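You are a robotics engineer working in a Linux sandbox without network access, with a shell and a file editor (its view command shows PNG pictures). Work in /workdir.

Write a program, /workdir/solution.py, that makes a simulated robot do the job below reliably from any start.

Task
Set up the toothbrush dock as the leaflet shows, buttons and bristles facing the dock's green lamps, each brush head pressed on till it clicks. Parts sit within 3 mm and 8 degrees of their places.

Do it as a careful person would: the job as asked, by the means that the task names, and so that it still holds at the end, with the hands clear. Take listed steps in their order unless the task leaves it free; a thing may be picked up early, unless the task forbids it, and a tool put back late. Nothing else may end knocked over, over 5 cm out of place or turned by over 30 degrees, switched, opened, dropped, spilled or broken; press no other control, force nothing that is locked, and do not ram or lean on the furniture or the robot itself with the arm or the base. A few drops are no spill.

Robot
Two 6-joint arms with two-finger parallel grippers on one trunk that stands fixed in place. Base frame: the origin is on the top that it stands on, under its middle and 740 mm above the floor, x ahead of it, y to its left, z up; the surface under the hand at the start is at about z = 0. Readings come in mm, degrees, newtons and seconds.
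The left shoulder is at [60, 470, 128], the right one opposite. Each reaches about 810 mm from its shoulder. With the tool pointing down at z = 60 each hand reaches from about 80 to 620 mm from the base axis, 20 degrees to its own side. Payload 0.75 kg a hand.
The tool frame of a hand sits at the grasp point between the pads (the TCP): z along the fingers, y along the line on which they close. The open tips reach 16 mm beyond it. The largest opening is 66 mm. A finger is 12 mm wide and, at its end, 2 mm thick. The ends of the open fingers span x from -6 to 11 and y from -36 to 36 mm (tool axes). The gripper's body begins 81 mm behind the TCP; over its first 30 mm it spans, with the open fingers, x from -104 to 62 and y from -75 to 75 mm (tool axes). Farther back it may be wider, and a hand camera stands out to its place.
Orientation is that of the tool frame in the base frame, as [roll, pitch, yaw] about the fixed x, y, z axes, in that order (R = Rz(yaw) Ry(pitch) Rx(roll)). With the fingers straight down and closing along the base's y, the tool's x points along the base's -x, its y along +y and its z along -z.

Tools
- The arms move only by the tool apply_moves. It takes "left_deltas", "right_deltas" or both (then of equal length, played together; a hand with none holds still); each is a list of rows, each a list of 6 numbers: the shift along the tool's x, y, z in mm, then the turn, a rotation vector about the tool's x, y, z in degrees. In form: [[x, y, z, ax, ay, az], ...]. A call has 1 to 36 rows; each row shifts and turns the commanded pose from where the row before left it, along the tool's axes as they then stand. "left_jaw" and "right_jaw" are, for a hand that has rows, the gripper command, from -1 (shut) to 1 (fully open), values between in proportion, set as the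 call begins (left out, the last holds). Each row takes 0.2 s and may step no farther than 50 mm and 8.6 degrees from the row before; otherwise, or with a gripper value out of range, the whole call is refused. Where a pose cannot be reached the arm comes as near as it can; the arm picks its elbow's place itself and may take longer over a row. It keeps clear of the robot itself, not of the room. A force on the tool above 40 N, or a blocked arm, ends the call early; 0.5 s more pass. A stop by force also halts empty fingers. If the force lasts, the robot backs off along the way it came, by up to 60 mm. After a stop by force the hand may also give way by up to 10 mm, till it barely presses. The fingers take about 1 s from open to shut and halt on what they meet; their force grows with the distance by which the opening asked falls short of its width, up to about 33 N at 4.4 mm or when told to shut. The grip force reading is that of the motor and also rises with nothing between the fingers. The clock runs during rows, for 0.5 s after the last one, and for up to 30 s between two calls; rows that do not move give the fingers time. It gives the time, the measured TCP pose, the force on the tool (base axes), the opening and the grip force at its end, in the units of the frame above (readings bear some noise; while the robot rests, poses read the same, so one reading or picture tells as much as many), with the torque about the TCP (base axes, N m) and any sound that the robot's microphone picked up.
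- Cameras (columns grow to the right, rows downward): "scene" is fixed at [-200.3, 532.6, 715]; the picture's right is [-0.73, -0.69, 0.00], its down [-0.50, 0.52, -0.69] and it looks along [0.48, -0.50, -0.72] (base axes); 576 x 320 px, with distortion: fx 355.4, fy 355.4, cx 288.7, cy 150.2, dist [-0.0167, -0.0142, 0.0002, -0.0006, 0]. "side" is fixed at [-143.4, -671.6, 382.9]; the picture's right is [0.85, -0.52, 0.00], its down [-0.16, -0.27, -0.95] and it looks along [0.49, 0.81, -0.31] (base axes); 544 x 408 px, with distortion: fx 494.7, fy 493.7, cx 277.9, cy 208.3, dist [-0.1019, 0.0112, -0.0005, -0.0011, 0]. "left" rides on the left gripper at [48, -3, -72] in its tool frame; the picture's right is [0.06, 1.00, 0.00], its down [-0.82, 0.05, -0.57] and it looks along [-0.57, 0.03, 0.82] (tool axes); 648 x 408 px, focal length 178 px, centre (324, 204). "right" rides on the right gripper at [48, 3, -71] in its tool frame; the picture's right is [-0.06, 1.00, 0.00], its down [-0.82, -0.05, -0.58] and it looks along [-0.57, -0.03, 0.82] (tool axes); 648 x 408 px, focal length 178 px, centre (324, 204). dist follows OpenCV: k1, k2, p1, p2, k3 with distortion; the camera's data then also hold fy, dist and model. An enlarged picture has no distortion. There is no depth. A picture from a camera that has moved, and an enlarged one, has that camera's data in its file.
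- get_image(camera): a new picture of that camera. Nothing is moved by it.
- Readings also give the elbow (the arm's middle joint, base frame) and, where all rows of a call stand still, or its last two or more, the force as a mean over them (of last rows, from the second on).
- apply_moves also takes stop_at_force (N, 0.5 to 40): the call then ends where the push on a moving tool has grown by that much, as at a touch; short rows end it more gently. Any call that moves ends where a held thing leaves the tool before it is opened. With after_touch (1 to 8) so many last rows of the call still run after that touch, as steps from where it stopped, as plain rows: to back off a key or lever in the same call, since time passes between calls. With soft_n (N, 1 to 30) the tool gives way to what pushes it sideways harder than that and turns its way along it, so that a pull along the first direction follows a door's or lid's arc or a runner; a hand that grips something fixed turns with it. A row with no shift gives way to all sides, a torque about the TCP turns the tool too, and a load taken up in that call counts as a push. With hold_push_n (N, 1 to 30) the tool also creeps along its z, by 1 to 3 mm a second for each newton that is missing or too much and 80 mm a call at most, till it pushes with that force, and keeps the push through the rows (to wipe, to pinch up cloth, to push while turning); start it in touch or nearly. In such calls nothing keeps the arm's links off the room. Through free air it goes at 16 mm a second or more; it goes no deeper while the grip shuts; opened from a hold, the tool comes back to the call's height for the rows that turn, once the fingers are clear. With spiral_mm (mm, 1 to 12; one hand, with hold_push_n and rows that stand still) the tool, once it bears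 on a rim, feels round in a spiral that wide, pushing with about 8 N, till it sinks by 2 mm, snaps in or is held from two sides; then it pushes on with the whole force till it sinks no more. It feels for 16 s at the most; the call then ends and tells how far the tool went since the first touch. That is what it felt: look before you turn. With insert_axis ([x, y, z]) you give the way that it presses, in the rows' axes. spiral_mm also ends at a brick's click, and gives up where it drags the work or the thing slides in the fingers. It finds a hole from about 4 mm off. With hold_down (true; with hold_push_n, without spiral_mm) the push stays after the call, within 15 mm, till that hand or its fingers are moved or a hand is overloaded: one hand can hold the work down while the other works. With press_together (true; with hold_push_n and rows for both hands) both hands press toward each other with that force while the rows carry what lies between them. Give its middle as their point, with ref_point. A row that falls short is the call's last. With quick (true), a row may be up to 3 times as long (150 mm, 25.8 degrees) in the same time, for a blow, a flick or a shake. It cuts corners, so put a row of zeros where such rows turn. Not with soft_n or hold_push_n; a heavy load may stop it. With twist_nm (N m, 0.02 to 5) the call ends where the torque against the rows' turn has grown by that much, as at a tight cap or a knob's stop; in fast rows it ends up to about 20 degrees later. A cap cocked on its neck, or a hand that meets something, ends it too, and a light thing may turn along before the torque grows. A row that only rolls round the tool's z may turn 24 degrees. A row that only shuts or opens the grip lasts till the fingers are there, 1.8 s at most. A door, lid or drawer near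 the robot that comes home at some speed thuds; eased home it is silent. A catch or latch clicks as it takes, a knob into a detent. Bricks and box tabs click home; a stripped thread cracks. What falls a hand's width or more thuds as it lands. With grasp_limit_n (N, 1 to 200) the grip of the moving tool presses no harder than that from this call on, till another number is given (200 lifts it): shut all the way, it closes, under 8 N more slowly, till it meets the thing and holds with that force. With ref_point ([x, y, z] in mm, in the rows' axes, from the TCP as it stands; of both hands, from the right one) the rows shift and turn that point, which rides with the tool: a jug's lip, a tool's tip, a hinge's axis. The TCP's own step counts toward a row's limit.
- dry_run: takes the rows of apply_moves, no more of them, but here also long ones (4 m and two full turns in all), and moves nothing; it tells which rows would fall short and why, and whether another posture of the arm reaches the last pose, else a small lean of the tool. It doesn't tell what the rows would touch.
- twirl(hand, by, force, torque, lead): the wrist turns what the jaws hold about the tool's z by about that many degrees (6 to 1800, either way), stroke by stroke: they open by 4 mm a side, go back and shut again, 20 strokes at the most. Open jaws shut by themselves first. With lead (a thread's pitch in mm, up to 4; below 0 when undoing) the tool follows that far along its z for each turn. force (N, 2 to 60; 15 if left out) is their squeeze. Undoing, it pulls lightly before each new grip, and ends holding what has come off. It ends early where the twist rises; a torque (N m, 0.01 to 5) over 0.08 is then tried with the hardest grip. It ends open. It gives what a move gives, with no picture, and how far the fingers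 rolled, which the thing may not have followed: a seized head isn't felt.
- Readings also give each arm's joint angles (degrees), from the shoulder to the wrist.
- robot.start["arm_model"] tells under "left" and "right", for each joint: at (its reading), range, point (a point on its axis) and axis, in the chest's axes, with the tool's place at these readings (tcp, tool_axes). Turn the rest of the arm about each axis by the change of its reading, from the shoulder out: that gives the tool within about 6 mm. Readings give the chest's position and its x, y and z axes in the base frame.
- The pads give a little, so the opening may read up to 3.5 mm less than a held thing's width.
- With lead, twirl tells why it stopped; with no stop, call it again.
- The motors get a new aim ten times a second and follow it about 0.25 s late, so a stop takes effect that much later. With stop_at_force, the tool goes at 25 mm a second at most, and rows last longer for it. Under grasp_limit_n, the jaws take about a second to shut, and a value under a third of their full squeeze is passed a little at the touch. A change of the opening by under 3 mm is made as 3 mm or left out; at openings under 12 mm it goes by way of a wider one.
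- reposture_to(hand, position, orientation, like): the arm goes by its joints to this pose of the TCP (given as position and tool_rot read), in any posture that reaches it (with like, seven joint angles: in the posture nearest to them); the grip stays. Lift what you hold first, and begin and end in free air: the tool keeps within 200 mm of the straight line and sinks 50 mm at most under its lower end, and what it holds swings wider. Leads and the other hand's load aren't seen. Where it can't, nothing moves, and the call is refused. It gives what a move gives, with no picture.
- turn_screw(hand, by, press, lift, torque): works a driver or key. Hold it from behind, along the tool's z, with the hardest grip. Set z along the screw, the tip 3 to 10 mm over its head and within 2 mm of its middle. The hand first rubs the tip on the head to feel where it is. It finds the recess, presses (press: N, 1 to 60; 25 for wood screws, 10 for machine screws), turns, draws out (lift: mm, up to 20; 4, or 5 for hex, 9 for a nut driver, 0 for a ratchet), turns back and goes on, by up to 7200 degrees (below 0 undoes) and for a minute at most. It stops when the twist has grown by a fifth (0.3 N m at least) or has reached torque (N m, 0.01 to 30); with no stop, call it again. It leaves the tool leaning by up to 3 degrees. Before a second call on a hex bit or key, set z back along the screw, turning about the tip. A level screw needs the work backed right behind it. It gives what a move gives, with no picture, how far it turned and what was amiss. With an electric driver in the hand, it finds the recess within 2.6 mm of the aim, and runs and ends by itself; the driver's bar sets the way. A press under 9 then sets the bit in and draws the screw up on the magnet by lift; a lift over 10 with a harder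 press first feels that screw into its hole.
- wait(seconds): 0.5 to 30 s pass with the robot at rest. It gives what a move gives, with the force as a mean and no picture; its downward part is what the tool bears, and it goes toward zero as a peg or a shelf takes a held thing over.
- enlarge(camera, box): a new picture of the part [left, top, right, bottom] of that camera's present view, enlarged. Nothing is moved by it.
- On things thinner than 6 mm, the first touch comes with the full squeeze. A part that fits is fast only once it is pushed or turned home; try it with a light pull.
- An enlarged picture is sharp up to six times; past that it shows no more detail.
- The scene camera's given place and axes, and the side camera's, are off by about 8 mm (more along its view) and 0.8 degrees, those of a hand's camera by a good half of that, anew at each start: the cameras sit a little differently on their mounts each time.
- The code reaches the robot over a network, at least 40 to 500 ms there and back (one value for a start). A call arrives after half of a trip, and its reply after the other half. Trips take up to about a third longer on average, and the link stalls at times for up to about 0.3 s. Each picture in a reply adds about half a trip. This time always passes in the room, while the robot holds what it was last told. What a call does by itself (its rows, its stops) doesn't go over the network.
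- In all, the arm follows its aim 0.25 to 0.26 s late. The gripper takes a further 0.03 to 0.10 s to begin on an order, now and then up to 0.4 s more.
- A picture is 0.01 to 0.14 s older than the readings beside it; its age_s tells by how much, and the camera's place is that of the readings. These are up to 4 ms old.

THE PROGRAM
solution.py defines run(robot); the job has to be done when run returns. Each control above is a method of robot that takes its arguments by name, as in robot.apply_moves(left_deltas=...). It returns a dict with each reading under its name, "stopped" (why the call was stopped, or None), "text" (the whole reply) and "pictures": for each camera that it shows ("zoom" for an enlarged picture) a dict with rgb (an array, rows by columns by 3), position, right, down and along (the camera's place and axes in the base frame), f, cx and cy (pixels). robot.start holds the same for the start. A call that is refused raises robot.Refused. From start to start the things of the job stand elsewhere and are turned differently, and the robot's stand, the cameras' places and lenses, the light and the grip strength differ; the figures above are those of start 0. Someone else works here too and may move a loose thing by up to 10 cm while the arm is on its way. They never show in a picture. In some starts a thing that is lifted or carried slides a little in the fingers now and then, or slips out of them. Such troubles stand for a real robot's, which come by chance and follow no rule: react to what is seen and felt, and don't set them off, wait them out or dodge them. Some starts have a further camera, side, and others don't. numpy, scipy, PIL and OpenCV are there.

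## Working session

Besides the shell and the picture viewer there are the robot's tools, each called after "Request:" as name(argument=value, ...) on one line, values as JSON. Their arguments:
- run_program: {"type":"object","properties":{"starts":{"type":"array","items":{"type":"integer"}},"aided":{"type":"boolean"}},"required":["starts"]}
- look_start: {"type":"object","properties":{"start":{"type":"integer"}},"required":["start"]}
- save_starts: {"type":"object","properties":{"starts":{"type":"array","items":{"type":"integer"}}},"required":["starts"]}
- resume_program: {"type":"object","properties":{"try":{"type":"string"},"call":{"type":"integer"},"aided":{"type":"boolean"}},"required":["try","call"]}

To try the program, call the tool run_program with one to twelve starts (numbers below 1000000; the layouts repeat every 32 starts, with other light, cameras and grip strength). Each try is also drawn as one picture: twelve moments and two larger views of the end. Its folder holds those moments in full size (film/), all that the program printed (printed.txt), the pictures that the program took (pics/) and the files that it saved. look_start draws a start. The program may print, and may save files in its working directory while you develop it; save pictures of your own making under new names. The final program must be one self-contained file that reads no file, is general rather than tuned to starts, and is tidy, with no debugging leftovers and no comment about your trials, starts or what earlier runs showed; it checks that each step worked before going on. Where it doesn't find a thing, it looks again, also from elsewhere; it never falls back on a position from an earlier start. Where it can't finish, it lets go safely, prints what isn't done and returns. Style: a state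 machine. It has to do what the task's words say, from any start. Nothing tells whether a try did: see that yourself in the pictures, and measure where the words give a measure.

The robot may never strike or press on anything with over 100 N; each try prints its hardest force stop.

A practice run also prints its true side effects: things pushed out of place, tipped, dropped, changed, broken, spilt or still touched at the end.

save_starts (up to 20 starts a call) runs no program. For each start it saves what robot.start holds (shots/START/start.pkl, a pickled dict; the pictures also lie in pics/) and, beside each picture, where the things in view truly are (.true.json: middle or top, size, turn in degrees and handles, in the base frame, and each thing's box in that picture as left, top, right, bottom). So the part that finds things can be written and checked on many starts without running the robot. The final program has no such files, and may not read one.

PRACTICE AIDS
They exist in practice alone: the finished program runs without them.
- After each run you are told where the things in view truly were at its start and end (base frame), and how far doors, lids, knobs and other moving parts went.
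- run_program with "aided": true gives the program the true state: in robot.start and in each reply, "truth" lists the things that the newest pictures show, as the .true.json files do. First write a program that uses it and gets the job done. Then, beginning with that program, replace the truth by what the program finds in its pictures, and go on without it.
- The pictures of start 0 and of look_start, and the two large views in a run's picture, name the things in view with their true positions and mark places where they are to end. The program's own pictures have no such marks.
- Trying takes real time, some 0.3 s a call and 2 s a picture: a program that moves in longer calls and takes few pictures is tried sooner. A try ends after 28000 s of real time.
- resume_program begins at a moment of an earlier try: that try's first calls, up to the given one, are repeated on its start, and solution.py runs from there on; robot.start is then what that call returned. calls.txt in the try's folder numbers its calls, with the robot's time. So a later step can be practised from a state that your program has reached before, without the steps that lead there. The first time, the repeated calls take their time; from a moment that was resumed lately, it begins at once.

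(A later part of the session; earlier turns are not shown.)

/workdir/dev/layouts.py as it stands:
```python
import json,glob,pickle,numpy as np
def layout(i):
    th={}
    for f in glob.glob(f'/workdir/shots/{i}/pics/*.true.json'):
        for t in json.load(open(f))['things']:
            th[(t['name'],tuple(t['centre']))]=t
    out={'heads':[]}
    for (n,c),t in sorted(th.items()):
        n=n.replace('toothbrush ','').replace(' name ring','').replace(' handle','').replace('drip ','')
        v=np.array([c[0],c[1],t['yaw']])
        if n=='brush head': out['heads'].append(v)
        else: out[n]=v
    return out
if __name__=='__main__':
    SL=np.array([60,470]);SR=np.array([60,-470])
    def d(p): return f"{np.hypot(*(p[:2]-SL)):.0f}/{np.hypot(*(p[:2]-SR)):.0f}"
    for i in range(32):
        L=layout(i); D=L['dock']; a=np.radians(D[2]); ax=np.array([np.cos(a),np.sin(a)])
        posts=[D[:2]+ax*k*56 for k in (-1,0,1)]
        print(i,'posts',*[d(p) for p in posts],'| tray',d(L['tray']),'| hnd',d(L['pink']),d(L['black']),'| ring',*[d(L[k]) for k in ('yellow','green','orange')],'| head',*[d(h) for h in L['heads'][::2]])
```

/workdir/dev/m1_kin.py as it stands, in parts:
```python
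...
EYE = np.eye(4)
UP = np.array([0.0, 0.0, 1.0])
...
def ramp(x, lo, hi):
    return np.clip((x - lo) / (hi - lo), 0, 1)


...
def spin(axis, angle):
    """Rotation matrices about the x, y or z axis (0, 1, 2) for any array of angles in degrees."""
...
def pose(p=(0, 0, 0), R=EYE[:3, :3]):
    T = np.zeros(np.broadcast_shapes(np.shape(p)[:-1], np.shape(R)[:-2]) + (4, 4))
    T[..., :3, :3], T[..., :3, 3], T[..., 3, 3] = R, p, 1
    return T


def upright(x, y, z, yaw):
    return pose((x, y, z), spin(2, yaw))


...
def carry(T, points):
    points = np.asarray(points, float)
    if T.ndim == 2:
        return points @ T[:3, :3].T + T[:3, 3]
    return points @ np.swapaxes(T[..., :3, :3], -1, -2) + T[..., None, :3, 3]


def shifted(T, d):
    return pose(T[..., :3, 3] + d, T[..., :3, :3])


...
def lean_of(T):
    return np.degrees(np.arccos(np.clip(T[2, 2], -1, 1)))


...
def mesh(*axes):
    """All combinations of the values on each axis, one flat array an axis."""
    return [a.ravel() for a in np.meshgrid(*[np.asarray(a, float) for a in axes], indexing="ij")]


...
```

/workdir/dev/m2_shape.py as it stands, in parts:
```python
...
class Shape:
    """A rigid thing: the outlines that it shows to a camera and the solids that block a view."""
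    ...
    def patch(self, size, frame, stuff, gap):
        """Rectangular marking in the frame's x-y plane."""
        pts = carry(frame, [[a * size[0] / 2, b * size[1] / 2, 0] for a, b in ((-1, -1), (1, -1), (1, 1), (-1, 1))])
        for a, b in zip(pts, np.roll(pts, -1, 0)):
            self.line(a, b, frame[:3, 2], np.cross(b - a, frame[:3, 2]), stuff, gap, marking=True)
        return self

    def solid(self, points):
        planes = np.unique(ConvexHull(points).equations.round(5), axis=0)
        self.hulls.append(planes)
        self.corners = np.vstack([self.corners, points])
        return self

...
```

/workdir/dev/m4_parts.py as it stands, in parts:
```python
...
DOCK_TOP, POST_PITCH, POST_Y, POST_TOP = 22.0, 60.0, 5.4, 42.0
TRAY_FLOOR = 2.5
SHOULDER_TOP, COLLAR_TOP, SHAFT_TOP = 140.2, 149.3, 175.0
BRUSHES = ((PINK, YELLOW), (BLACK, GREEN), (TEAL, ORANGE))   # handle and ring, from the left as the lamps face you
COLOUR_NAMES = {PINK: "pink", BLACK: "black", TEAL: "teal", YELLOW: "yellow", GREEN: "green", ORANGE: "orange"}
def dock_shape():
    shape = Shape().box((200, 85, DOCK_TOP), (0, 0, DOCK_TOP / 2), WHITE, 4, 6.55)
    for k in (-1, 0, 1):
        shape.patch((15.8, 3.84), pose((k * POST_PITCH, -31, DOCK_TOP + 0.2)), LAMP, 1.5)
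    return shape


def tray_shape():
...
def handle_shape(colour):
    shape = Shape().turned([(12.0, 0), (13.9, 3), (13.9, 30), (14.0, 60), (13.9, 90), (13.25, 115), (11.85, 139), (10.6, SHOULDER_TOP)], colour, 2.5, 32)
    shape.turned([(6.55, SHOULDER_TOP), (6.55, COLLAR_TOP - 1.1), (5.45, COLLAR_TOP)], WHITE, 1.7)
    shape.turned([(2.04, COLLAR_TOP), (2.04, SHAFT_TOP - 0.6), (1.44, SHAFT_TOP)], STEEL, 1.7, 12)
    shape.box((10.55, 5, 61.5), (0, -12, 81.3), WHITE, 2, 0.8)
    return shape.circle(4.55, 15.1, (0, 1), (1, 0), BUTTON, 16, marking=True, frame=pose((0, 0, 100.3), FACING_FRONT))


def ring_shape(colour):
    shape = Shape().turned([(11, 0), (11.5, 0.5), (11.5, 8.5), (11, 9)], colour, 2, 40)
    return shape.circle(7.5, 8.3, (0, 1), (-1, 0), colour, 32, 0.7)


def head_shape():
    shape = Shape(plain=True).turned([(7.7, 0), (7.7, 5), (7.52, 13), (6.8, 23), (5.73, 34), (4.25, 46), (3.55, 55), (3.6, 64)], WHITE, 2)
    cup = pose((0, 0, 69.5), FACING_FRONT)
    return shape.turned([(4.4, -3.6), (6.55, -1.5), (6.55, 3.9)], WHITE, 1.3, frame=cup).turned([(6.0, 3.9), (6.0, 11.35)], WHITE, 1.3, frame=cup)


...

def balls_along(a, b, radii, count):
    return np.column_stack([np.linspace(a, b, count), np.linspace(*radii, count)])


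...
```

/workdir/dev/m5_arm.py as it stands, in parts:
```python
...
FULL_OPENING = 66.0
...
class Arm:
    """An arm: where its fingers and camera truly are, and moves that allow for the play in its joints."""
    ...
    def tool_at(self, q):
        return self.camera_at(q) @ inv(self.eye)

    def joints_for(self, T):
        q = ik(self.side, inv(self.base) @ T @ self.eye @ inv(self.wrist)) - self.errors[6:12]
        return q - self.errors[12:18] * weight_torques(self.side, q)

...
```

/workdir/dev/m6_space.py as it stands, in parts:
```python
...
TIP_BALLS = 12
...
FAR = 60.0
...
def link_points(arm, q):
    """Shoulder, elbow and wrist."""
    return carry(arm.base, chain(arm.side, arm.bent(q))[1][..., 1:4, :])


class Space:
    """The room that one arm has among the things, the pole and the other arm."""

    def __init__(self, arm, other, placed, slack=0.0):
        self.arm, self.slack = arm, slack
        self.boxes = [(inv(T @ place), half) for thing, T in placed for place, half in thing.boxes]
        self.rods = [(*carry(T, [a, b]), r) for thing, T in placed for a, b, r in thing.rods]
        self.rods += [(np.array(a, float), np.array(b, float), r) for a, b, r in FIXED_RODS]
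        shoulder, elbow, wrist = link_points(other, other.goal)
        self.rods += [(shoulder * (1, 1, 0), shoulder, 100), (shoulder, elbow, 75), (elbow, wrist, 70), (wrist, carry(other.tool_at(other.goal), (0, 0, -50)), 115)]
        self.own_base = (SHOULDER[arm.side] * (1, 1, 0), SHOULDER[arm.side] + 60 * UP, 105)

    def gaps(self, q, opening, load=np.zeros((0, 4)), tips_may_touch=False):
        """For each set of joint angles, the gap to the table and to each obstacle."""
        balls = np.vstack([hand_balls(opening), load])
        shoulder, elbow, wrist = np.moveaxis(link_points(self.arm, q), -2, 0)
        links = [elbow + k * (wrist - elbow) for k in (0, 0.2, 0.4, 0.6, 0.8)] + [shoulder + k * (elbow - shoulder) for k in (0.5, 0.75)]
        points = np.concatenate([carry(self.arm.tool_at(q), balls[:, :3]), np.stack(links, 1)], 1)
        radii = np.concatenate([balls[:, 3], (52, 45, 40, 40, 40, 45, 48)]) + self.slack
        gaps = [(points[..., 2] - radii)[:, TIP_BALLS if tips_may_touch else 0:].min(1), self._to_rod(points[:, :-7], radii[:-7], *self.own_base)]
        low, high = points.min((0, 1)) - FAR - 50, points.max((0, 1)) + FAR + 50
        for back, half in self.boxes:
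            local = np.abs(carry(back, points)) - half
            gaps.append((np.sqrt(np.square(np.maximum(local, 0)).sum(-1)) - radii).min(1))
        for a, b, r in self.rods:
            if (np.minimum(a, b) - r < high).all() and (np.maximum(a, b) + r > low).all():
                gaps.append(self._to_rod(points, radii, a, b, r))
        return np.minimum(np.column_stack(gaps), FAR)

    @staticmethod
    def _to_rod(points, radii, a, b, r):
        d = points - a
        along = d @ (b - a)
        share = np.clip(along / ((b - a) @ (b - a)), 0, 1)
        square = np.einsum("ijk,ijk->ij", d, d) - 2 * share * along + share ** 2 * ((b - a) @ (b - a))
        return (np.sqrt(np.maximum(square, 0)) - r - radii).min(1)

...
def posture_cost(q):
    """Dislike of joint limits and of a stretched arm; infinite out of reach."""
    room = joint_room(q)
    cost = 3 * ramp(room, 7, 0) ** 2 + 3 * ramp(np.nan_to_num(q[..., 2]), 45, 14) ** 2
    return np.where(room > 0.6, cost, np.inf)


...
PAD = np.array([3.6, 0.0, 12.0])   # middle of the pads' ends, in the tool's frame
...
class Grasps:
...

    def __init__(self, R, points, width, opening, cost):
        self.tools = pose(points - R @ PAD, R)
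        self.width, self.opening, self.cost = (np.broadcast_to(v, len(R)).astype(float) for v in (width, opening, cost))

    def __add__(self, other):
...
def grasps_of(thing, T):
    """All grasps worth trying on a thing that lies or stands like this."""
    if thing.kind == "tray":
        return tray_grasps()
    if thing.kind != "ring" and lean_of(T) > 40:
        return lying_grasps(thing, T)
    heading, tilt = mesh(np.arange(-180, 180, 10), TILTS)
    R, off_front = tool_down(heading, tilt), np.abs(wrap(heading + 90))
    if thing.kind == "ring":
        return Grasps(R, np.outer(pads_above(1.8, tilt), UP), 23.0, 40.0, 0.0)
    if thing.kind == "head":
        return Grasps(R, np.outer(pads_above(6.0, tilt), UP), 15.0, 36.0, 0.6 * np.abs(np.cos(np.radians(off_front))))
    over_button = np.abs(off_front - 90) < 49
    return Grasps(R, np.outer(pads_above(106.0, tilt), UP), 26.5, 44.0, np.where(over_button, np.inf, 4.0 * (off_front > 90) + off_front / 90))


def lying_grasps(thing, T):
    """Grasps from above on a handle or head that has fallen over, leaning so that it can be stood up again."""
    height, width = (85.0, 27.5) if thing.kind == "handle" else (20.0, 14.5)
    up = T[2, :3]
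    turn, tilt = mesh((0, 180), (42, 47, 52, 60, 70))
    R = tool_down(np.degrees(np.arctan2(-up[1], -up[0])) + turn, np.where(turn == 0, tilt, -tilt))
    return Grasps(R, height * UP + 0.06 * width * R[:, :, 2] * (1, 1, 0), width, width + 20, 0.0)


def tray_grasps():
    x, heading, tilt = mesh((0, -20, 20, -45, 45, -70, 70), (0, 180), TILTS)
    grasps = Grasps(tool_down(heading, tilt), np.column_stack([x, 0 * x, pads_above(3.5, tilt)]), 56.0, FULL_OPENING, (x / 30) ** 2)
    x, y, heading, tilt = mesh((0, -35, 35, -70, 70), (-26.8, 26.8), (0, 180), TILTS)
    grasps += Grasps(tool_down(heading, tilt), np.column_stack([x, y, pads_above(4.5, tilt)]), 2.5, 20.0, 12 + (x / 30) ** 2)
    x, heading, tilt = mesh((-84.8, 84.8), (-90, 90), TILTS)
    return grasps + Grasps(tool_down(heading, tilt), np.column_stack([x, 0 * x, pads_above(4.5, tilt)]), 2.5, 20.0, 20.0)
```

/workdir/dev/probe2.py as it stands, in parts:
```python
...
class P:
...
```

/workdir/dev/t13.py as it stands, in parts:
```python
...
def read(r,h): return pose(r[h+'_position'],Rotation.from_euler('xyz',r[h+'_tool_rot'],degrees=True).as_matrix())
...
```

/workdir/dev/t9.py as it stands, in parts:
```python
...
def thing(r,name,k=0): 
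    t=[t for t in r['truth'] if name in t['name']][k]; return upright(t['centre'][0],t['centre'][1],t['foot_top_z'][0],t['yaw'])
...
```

```bash
cd /workdir/dev; python3 - <<'E'
import re
s=open('m4_parts.py').read()
a=s.index('def balls_along')
s=s[:a]+'''def balls_along(a, b, radius, count):
    return np.column_stack([np.linspace(a, b, count), np.full(count, radius)])


def around(radius, heights, count):
    a, z = mesh(np.arange(count) * 2 * np.pi / count, heights)
    return np.column_stack([radius * np.cos(a), radius * np.sin(a), z])


def slab_probes(size, z):
    """Points on a flat thing and points just beside it."""
    x, y = mesh(np.linspace(-1, 1, 8) * (size[0] / 2 - 9), np.linspace(-1, 1, 3) * (size[1] / 2 - 9))
    inner = np.column_stack([x, y, 0 * x + z])
    x, y = np.hstack([mesh(np.linspace(-0.85, 0.85, 7), (-1, 1)), mesh((-1, 1), np.linspace(-0.6, 0.6, 4))])
    return inner, np.column_stack([x * (size[0] / 2 + 14), y * (size[1] / 2 + 14), 0 * x + size[2] / 2])


class Thing:
    """Something on the table: how it looks, the room it takes (boxes, rods and balls) and where it is."""

    def __init__(self, name, kind, shape, stuff, size, probes, boxes=None, rods=(), balls=np.zeros((0, 4))):
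        self.name, self.kind, self.shape, self.stuff, self.size = name, kind, shape, stuff, np.array(size, float)
        self.inner, self.outer = probes
        self.middle = self.size * UP / 2
        self.boxes = [(pose(self.middle), self.size / 2)] if boxes is None else boxes
        self.rods, self.balls = rods, balls
        self.T = None          # pose, while it is known
        self.rests_on = None   # the thing that carries it, if it isn't the table
        self.mark = None       # its number in the calibration
        self.holder = None     # the holder that it comes in
        self.slots = []        # of a holder: where its parts stand


def make_dock():
    size = (200, 85, DOCK_TOP)
    posts = [((k * POST_PITCH, POST_Y, 20), (k * POST_PITCH, POST_Y, POST_TOP - 4.5), 4.5) for k in (-1, 0, 1)]
    return Thing("dock", "dock", dock_shape(), WHITE, size, slab_probes(size, DOCK_TOP), rods=posts)


def make_tray():
    size = (172, 56, 16)
    x, y = mesh(np.linspace(-78, 78, 9), (-20, 0, 20))
    walls = [(pose((0, k * 26.8, 8)), np.array([86, 1.2, 8])) for k in (-1, 1)] + [(pose((k * 84.8, 0, 8)), np.array([1.2, 28, 8])) for k in (-1, 1)]
    return Thing("drip tray", "tray", tray_shape(), SLATE, size, slab_probes(size, 8), walls, balls=np.column_stack([x, y, 0 * x + 8, 0 * x + 8]))


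def make_handle(colour):
    probes = around(3, np.linspace(22, 130, 8), 2), np.vstack([around(26, (40, 85, 125), 6), around(4, (-22, 172), 3)])
    return Thing(COLOUR_NAMES[colour] + " handle", "handle", handle_shape(colour), colour, (28, 28, SHAFT_TOP), probes, [],
                 [((0, 0, 14), (0, 0, 128), 14), ((0, 0, 140), (0, 0, 170), 5)], balls_along((0, 0, 14), (0, 0, 130), 14, 8))


def make_ring(colour):
    return Thing(COLOUR_NAMES[colour] + " ring", "ring", ring_shape(colour), colour, (23, 23, 9), (around(9.2, [6], 10), around(21, [4], 10)), [],
                 [((0, 0, -2), (0, 0, -1), 11.5)], np.column_stack([around(7, [4.5], 6), np.full(6, 4.5)]))


def make_head(number):
    probes = around(1, np.linspace(5, 70, 9), 2), np.vstack([around(18, (10, 35, 60), 6), around(3, (-13, 90), 3)])
    return Thing(f"brush head {number}", "head", head_shape(), WHITE, (15.4, 15.4, 76), probes, [],
                 [((0, 0, 8), (0, 0, 60), 7.5), ((0, 0, 69), (0, -5, 69), 7.5)], balls_along((0, 0, 8), (0, -2, 68), 8, 5))


def make_holder(name, size, pitch, level, peg_top=0.0):
    holder = Thing(name, "holder", Shape().box(size, (0, 0, size[2] / 2), WOOD, 4, 1.0), WOOD, size, slab_probes(size, size[2]),
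                   rods=[((k * pitch, 0, 0), (k * pitch, 0, peg_top - 2), 2) for k in (-1, 0, 1) if peg_top])
    holder.slots = [pose((k * pitch, 0, level)) for k in (-1, 0, 1)]
    return holder


def make_leaflet():
    face = pose((0, -48, 132.5), spin(0, 90 - np.degrees(np.arctan2(96, 265))))
    shape = Shape().patch((420, 282), face, WHITE, 8).solid(np.array([(x, y, z) for x in (-210, 210) for y, z in ((-95, 0), (96, 0), (0, 264))]))
    x, y = mesh(np.linspace(-198, 198, 9), (-130, -90, -30, 40))
    inner = carry(face, np.column_stack([x, y, 0 * x]))
    x, y = np.hstack([mesh(np.linspace(-200, 200, 9), [-162]), mesh((-232, 232), (-135, -115, -95, -70))])
    boxes = [(face @ pose((0, 0, -10)), np.array([210, 141, 10])), (pose((0, 48, 132.5)), np.array([210, 48, 132.5]))]
    return Thing("leaflet", "leaflet", shape, WHITE, (420, 193, 265), (inner, carry(face, np.column_stack([x, y, 0 * x]))), boxes)


'''
open('m4_parts.py','w').write(s)

s=open('m6_space.py').read()
s=s.replace("def __init__(self, arm, other, placed, slack=0.0):\n        self.arm, self.slack = arm, slack","def __init__(self, arm, other, placed, floor=0.0):\n        self.arm, self.floor = arm, floor")
s=s.replace("(52, 45, 40, 40, 40, 45, 48)]) + self.slack","(52, 45, 40, 40, 40, 45, 48)])")
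s=s.replace("""        gaps = [(points[..., 2] - radii)[:, TIP_BALLS if tips_may_touch else 0:].min(1), self._to_rod(points[:, :-7], radii[:-7], *self.own_base)]
""","""        heights = (points[..., 2] - radii)[:, TIP_BALLS if tips_may_touch else 0:-2]
        gaps = [heights.min(1) - self.floor, self._to_rod(points[:, :-7], radii[:-7], *self.own_base)]
""")
s=s.replace("height, width = (85.0, 27.5)","height, width = (120.0, 26.0)")
s=s.replace('''    def __init__(self, R, points, width, opening, cost):
        self.tools = pose(points - R @ PAD, R)
        self.width, self.opening, self.cost = (np.broadcast_to(v, len(R)).astype(float) for v in (width, opening, cost))
''','''    def __init__(self, R, points, width, opening, cost):
        self.tools = pose(points - R @ PAD, R)
        self.width, self.opening, self.cost = (np.broadcast_to(v, len(R)).astype(float) for v in (width, opening, cost))
''')
s+='''# ---------------------------------------------------------------- choosing arm, grasp and, where needed, a place to put a part down on the way

RISE_OVER = {"tray": 45.0, "handle": 88.0, "ring": 48.0, "head": 88.0}   # lift that clears a part, or takes it clear of its seat
RELAY_COST = 9.0


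def likenesses_of(thing):
    """The turns about its axis that leave a thing as it was."""
    return pose(R=spin(2, np.arange(0.0, 360.0, {"ring": 10, "tray": 180}.get(thing.kind, 360))))


def reach_cost(arm, tools, rise):
    lean = np.degrees(np.arccos(np.clip(-tools[..., 2, 2], -1, 1)))
    return posture_cost(arm.joints_for(tools)) + 0.3 * posture_cost(arm.joints_for(shifted(tools, rise * UP))) + (lean / 15) ** 2


def hand_cost(space, tools, openings, rise):
    """Cost of having the open hand at each of these poses; infinite where it doesn't fit or reach."""
    cost = reach_cost(space.arm, tools, rise)
    for opening in np.unique(openings):
        rows = np.flatnonzero((openings == opening) & np.isfinite(cost))
        if len(rows):
            gaps = space.gaps(space.arm.joints_for(tools[rows]), opening, tips_may_touch=True)
            cost[rows] += np.where(gaps.min(1) < 1.5, np.inf, (6 * ramp(gaps, 18, 0) ** 3).sum(1))
    return cost


class Plan:
    """One move of a part by one arm: to its seat, or else to a spot on the table."""

    def __init__(self, cost, arm, grasps, k, spot=None):
        self.cost, self.arm, self.spot = cost, arm, spot
        self.tool, self.width, self.opening = grasps.tools[k], grasps.width[k], grasps.opening[k]


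class Planner:
    def __init__(self, arms, others, part, seat):
        self.arms, self.others, self.part, self.seat = arms, others, part, seat
        self.rise = RISE_OVER[part.kind]

    def space(self, arm, T):
        return Space(arm, None, self.others + [(self.part, T)])

    def costs_at(self, arm, T, grasps, rows=slice(None)):
        return hand_cost(self.space(arm, T), T @ grasps.tools[rows], grasps.opening[rows], self.rise)

    def seat_costs(self, arm, grasps):
        """For each grasp, the cost at the seat, with the part turned in the best of the ways that look alike."""
        cost = self.costs_at(arm, self.seat, grasps)
        if self.part.kind in ("ring", "tray"):
            twins = likenesses_of(self.part)[:, None] @ grasps.tools
            order = {key.tobytes(): k for k, key in enumerate(grasps.tools.round(3) + 0.0)}
            cost = np.min([cost[[order[key.tobytes()] for key in twin.round(3) + 0.0]] for twin in twins], 0)
        return cost

    def best(self, barred=()):
        """The cheapest plan, or None; barred lists (arm, tool pose in the part's frame) that did not work."""
        grasps, picks, plans = grasps_of(self.part, self.part.T), {}, []
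        for arm in self.arms:
            picks[arm] = self.costs_at(arm, self.part.T, grasps) + grasps.cost
            for tool in [tool for who, tool in barred if who is arm]:
                picks[arm] += 12.0 * (np.abs(grasps.tools - tool)[:, :3, :3].max((1, 2)) < 0.3)
            if np.isfinite(picks[arm]).any():
                total = picks[arm] + self.seat_costs(arm, grasps) + 2 * grasps.cost * (self.part.kind == "tray")
                plans.append(Plan(total.min(), arm, grasps, total.argmin()))
        least = min(cost.min() for cost in picks.values())
        if plans and min(plan.cost for plan in plans) > least + RELAY_COST:
            plans += self.relays(grasps, picks)
        return min((plan for plan in plans if np.isfinite(plan.cost)), key=lambda plan: plan.cost, default=None)

    def free_spots(self):
        """Poses on the table where the part can stand clear of everything, and how crowded they are."""
        x, y, yaw = mesh(np.arange(100, 470, 35), np.arange(-385, 390, 35), np.arange(0, 360, 360 if self.part.kind == "ring" else 30))
        spots = pose(np.column_stack([x, y, 0 * x]), spin(2, yaw))
        room = Space(self.arms[0], None, self.others).room_for(carry(spots, self.part.balls[:, :3]), self.part.balls[:, 3])
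        return spots[room > 18], 3 * ramp(room[room > 18], FAR, 18) ** 2

    def relays(self, grasps, picks):
        spots, crowding = self.free_spots()
        later = grasps_of(self.part, EYE)
        legs = [[self._leg(arm, grasps, picks[arm], spots) for arm in self.arms],
                [self._leg(arm, later, self.seat_costs(arm, later) + later.cost * (3 if self.part.kind == "tray" else 1), spots) for arm in self.arms]]
        hope = crowding + sum(np.min([leg[-1] for leg in pair], 0) for pair in legs)
        plans, tried = [], []
        for s in np.argsort(hope):
            if not np.isfinite(hope[s]) or len(tried) > 40 or any(plan.cost < hope[s] + RELAY_COST + 1.5 for plan in plans):
                break
            if sum(np.array_equal(spots[s, :3, 3], place) for place in tried) >= 3:
                continue
            tried.append(spots[s, :3, 3])
            first, second = ([(cost + self.costs_at(arm, spots[s], held, rows), arm, rows) for arm, held, rows, cost, _ in pair if len(rows)] for pair in legs)
            total, arm, rows = min(first, key=lambda leg: leg[0].min())
            plans.append(Plan(total.min() + min(leg[0].min() for leg in second) + crowding[s] + RELAY_COST, arm, grasps, rows[total.argmin()], spots[s]))
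        return plans

    def _leg(self, arm, grasps, cost, spots):
        """The most promising grasps for one leg of a relay, and the least that the leg may cost at each spot."""
        rows = np.argsort(cost)[:48:2]
        rows = rows[np.isfinite(cost[rows])]
        hope = (reach_cost(arm, spots[:, None] @ grasps.tools[rows], self.rise) + cost[rows]).min(1) if len(rows) else np.full(len(spots), np.inf)
        return arm, grasps, rows, cost[rows], hope


'''
s=s.replace('''        shoulder, elbow, wrist = link_points(other, other.goal)
        self.rods += [(shoulder * (1, 1, 0), shoulder, 100), (shoulder, elbow, 75), (elbow, wrist, 70), (wrist, carry(other.tool_at(other.goal), (0, 0, -50)), 115)]
''','''        if other:
            shoulder, elbow, wrist = link_points(other, other.goal)
            hand = carry(other.tool_at(other.goal), (0, 0, -50))
            self.rods += [(shoulder * (1, 1, 0), shoulder, 100), (shoulder, elbow, 75), (elbow, wrist, 70), (wrist, hand, 115)]
''')
s=s.replace('''        low, high = points.min((0, 1)) - FAR - 50, points.max((0, 1)) + FAR + 50
        for back''','''        return np.minimum(np.column_stack(gaps + self._to_obstacles(points, radii)), FAR)

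    def room_for(self, points, radii):
        """The least gap between each set of balls and the obstacles."""
        return np.min(self._to_obstacles(points, radii), 0)

    def _to_obstacles(self, points, radii):
        gaps = []
        low, high = points.min((0, 1)) - FAR - 50, points.max((0, 1)) + FAR + 50
        for back''')
s=s.replace("        return np.minimum(np.column_stack(gaps), FAR)\n","        return gaps\n")
open('m6_space.py','w').write(s)
E
cat > m0_dev.py <<'E'
def trace(*a): pass
def trace_move(*a): pass
def trace_fit(*a,**k): pass
E
sed -i '1a from m0_dev import *  # BUILD-DROP' m5_arm.py
cat > t15.py <<'E'
import sys,time,pickle
from m6_space import *
from layouts import layout
np.set_printoptions(precision=0,suppress=True,linewidth=200)
class R: pass
def world(i):
    L=layout(i); r=R(); r.start=pickle.load(open(f'../shots/{i}/start.pkl','rb')); arms=[Arm(r,s) for s in('left','right')]
    def up(v,z=0): return upright(v[0],v[1],z,v[2])
    dock=make_dock(); dock.T=up(L['dock']); tray=make_tray(); tray.T=up(L['tray'])
    block=make_holder('block',(200,56,24),65,5); block.T=up(L['handle block'])
    board=make_holder('board',(170,50,12),55,12,28)
    hs=L['heads']; board.T=up(L['peg board']) if 'peg board' in L else up(np.r_[np.mean(hs,0)])
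    leaf=make_leaflet(); leaf.T=up(L.get('leaflet',(600,50,-90)))
    H=[make_handle(c) for c,_ in BRUSHES]; G=[make_ring(c) for _,c in BRUSHES]; B=[make_head(k) for k in range(3)]
    for t in H: t.T=up(L[COLOUR_NAMES[t.stuff]],5)
    for t in G: t.T=up(L[COLOUR_NAMES[t.stuff]])
    for t,s in zip(B,board.slots): t.T=board.T@s
    return arms,dock,tray,H,G,B,[dock,tray,block,board,leaf]+H+G+B
if __name__=='__main__':
  for i in map(int,sys.argv[1:]):
    arms,dock,tray,H,G,B,things=world(i); out=[]; t0=time.time()
    jobs=[(tray,dock.T@pose((0,POST_Y,DOCK_TOP)))]
    for P,z in((H,0),(G,SHOULDER_TOP),(B,COLLAR_TOP)):
        jobs+=[(P[k],dock.T@pose(((k-1)*POST_PITCH,POST_Y,DOCK_TOP+TRAY_FLOOR+z))) for k in(1,0,2)]
    for part,seat in jobs:
        txt=''
        for leg in range(3):
            others=[(t,t.T) for t in things if t is not part]
            p=Planner(arms,others,part,seat).best()
            if p is None: txt+='NONE'; break
            tool=part.T@p.tool; lean=180-lean_of(tool); txt+=f"{p.arm.side[0]}{lean:.0f}({p.cost:.0f})"
            if p.spot is None: break
            part.T=p.spot; txt+='>'
        part.T=seat; out.append(txt)
    print(i,*out,f'{time.time()-t0:.0f}s',flush=True)
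E
export OMP_NUM_THREADS=1 OPENBLAS_NUM_THREADS=1; (python3 t15.py $(seq 0 15) > /tmp/p1.txt 2>&1 &) ; python3 t15.py $(seq 16 31) > /tmp/p2.txt 2>&1; sleep 5; cat /tmp/p1.txt /tmp/p2.txt
```

```text
/workdir/dev/m6_space.py:256: RuntimeWarning: invalid value encountered in multiply
  total = picks[arm] + self.seat_costs(arm, grasps) + 2 * grasps.cost * (self.part.kind == "tray")
0 l10(15) NONE NONE NONE r20(5) r35(13) r20(8) r28(11) l20(7) r10(4) 0s
1 l41(36) NONE NONE NONE l0(3) l35(14) r28(9) r20(8) r10(4) r0(14)>l0(1) 1s
2 l10(12) NONE NONE NONE l28(10) l0(2) l20(7) r0(14)>l10(2) r0(13)>l0(1) r0(18)>l20(6) 2s
3 l28(20) NONE NONE NONE NONE NONE r41(19) r0(14)>l10(2) r0(17)>l20(5) r0(13)>l0(1) 2s
4 l20(19) NONE NONE NONE r20(6) r20(6) l10(3) r0(14)>l0(2) r28(11) r28(12) 2s
5 l0(11) NONE NONE NONE r20(6) r10(2) l10(5) r0(14)>l0(1) r20(7) r0(15)>l10(2) 2s
6 l0(11) NONE NONE NONE r0(2) r10(2) r10(3) r10(4) r10(4) r20(8) 0s
7 l10(12) NONE NONE NONE r0(12)>l0(2) l0(2) r0(12)>l0(2) l28(10) l20(6) r0(13)>l0(1) 1s
8 l20(22) NONE NONE NONE l10(5) l20(6) l0(2) r0(13)>l0(1) l20(7) r0(13)>l0(2) 2s
9 l0(11) NONE NONE NONE r20(6) r28(10) l10(2) r0(13)>l0(2) r0(13)>l0(1) r20(7) 2s
10 r10(14) NONE NONE NONE r10(2) r10(3) r0(2) r10(4) r10(6) r0(3) 1s
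11 l0(11) NONE NONE NONE r0(12)>l0(2) l0(2) l10(3) r0(13)>l0(1) r0(14)>l10(2) r0(13)>l0(1) 3s
12 l20(39)>r10(16) NONE NONE NONE r10(3) r10(3) r10(2) r10(6) r10(5) r10(4) 2s
13 l0(12) NONE NONE NONE l10(3) r10(2) r0(2) r10(4) r20(7) r0(3) 0s
14 l0(12) NONE NONE NONE l0(2) l0(2) l10(2) l20(11) r28(10) r0(15)>l10(3) 1s
15 l0(12) NONE NONE NONE r20(6) r28(11) l10(2) r0(14)>l0(2) r0(16)>l10(5) r0(13)>l0(1) 2s
/workdir/dev/m6_space.py:256: RuntimeWarning: invalid value encountered in multiply
  total = picks[arm] + self.seat_costs(arm, grasps) + 2 * grasps.cost * (self.part.kind == "tray")
16 r35(24) NONE NONE NONE l20(7) r35(13) r10(16)>l10(4) r0(21)>l28(9) r0(28)>r41(16) r0(17)>l20(5) 3s
17 NONE NONE NONE NONE r35(17) NONE l28(11) l35(15) l20(6) r0(29)>l35(18) 1s
18 l41(31) NONE NONE NONE l20(7) r41(18) l0(2) r0(13)>l0(1) l20(9) r20(6) 1s
19 l0(11) NONE NONE NONE r10(3) r10(4) l0(2) r0(13)>l0(2) r20(8) r0(13)>l0(2) 2s
20 l10(12) NONE NONE NONE l0(2) l10(5) l0(2) r0(13)>l0(1) l28(10) r0(13)>l0(1) 1s
21 l20(16) NONE NONE NONE l10(5) l20(8) r20(5) l20(7) l20(7) r28(10) 1s
22 l10(13) NONE NONE NONE l20(6) l28(9) l28(9) l28(11) l10(5) r0(23)>l28(11) 1s
23 l0(11) NONE NONE NONE r0(2) r20(5) r0(2) r10(4) r20(7) r0(3) 0s
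24 l0(11) NONE NONE NONE r0(12)>l0(2) l20(6) r20(6) l28(11) l20(6) r28(10) 1s
25 l35(59)>l10(13) NONE NONE NONE r20(7) r35(25) l0(2) r0(14)>l10(3) r10(19)>l10(6) r0(13)>l0(2) 2s
26 l0(11) NONE NONE NONE l10(2) l20(7) l0(2) r0(13)>l0(1) l20(8) r0(13)>l0(1) 2s
27 l0(11) NONE NONE NONE r10(3) r41(20) r10(4) l28(13) r28(12) r20(10) 2s
28 l0(11) NONE NONE NONE l0(2) r10(3) l28(11) r0(13)>l0(2) r20(6) r10(15)>l10(2) 2s
29 l10(16) NONE NONE NONE l0(2) r0(12)>l0(2) r28(9) r0(13)>l0(1) l20(6) r0(14)>l10(2) 2s
30 l20(18) NONE NONE NONE l0(2) l20(5) r28(11) r0(13)>l0(1) r10(14)>l0(1) r0(13)>l0(2) 3s
31 l0(11) NONE NONE NONE l10(3) l0(2) r0(13)>l0(2) l10(4) l10(5) r0(14)>l0(1) 1s
```

```bash
cd /workdir/dev; python3 - <<'E'
s=open('m6_space.py').read()
s=s.replace("total = picks[arm] + self.seat_costs(arm, grasps) + 2 * grasps.cost * (self.part.kind == \"tray\")","total = picks[arm] + self.seat_costs(arm, grasps)")
s=s.replace("self.seat_costs(arm, later) + later.cost * (3 if self.part.kind == \"tray\" else 1), spots)","self.seat_costs(arm, later), spots)")
s=s.replace("""        cost = self.costs_at(arm, self.seat, grasps)
        if self""","""        cost = self.costs_at(arm, self.seat, grasps) + grasps.cost
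        if self""")
s=s.replace("picks[arm] = self.costs_at(arm, self.part.T, grasps) + grasps.cost","picks[arm] = self.costs_at(arm, self.part.T, grasps) + 0.3 * grasps.cost")
s=s.replace("56.0, FULL_OPENING, (x / 30) ** 2)","56.0, FULL_OPENING, (x / 22) ** 2)").replace("12 + (x / 30) ** 2)","25 + (x / 22) ** 2)").replace("2.5, 20.0, 20.0)","2.5, 20.0, 45.0)")
s=s.replace("4.0 * (off_front > 90) + off_front / 90)","3.0 * (off_front > 90) + np.abs(np.sin(np.radians(off_front))))")
open('m6_space.py','w').write(s)
E
export OMP_NUM_THREADS=1 OPENBLAS_NUM_THREADS=1; (python3 t15.py $(seq 0 15) > /tmp/p1.txt 2>&1 &) ; python3 t15.py $(seq 16 31) > /tmp/p2.txt 2>&1; sleep 5; cat /tmp/p1.txt /tmp/p2.txt | cut -d' ' -f1-5
```

```text
0 l10(15) l0(3) l0(3) l0(4)
1 l41(35) l0(3) l0(3) l0(3)
2 l10(12) l10(3) l0(3) l0(30)>l35(18)
3 l28(19) l10(4) l35(24) l0(3)
4 l20(19) l0(3) l10(5) l0(3)
5 l0(11) l0(3) l0(3) l10(4)
6 l0(11) l0(3) l20(22)>l0(5) l10(15)>l0(3)
7 l10(12) l0(3) l0(3) l0(3)
8 l20(21) l0(3) l0(3) l0(3)
9 l0(11) l0(2) l10(6) l10(4)
10 r10(13) l0(14)>r10(3) l0(16)>r10(5) l0(14)>r0(3)
11 l0(11) l0(3) l0(3) l0(3)
12 l20(38)>r10(16) l0(14)>r10(3) l20(13) l0(14)>r10(3)
13 l0(12) l20(6) l0(5) l0(14)>r0(3)
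14 l0(12) l10(3) l0(3) l10(5)
15 l0(12) l0(3) l10(35)>r41(21) l10(4)
16 r35(24) l28(16) l0(24)>r35(13) l20(6)
17 NONE l28(12) l0(4) NONE
18 l35(30) l0(3) l0(3) l0(3)
19 l0(11) l0(3) l10(20)>l10(6) l0(3)
20 l10(12) l0(3) l0(3) l0(3)
21 l20(16) l0(3) l0(3) l0(3)
22 l10(13) l10(5) l0(3) l41(29)
23 l0(11) l0(3) r20(18)>l0(3) r28(10)
24 l0(11) l0(3) l0(3) l0(3)
25 l35(53)>l10(13) l10(4) l10(8) l0(3)
26 l0(11) l0(3) l0(3) l0(3)
27 l0(11) l0(3) l0(3) l0(5)
28 l0(11) l0(3) l0(3) l10(4)
29 l10(16) l0(3) l0(3) l0(3)
30 l20(18) l0(3) l0(3) l0(3)
31 l0(11) l0(3) l0(3) l0(3)
```

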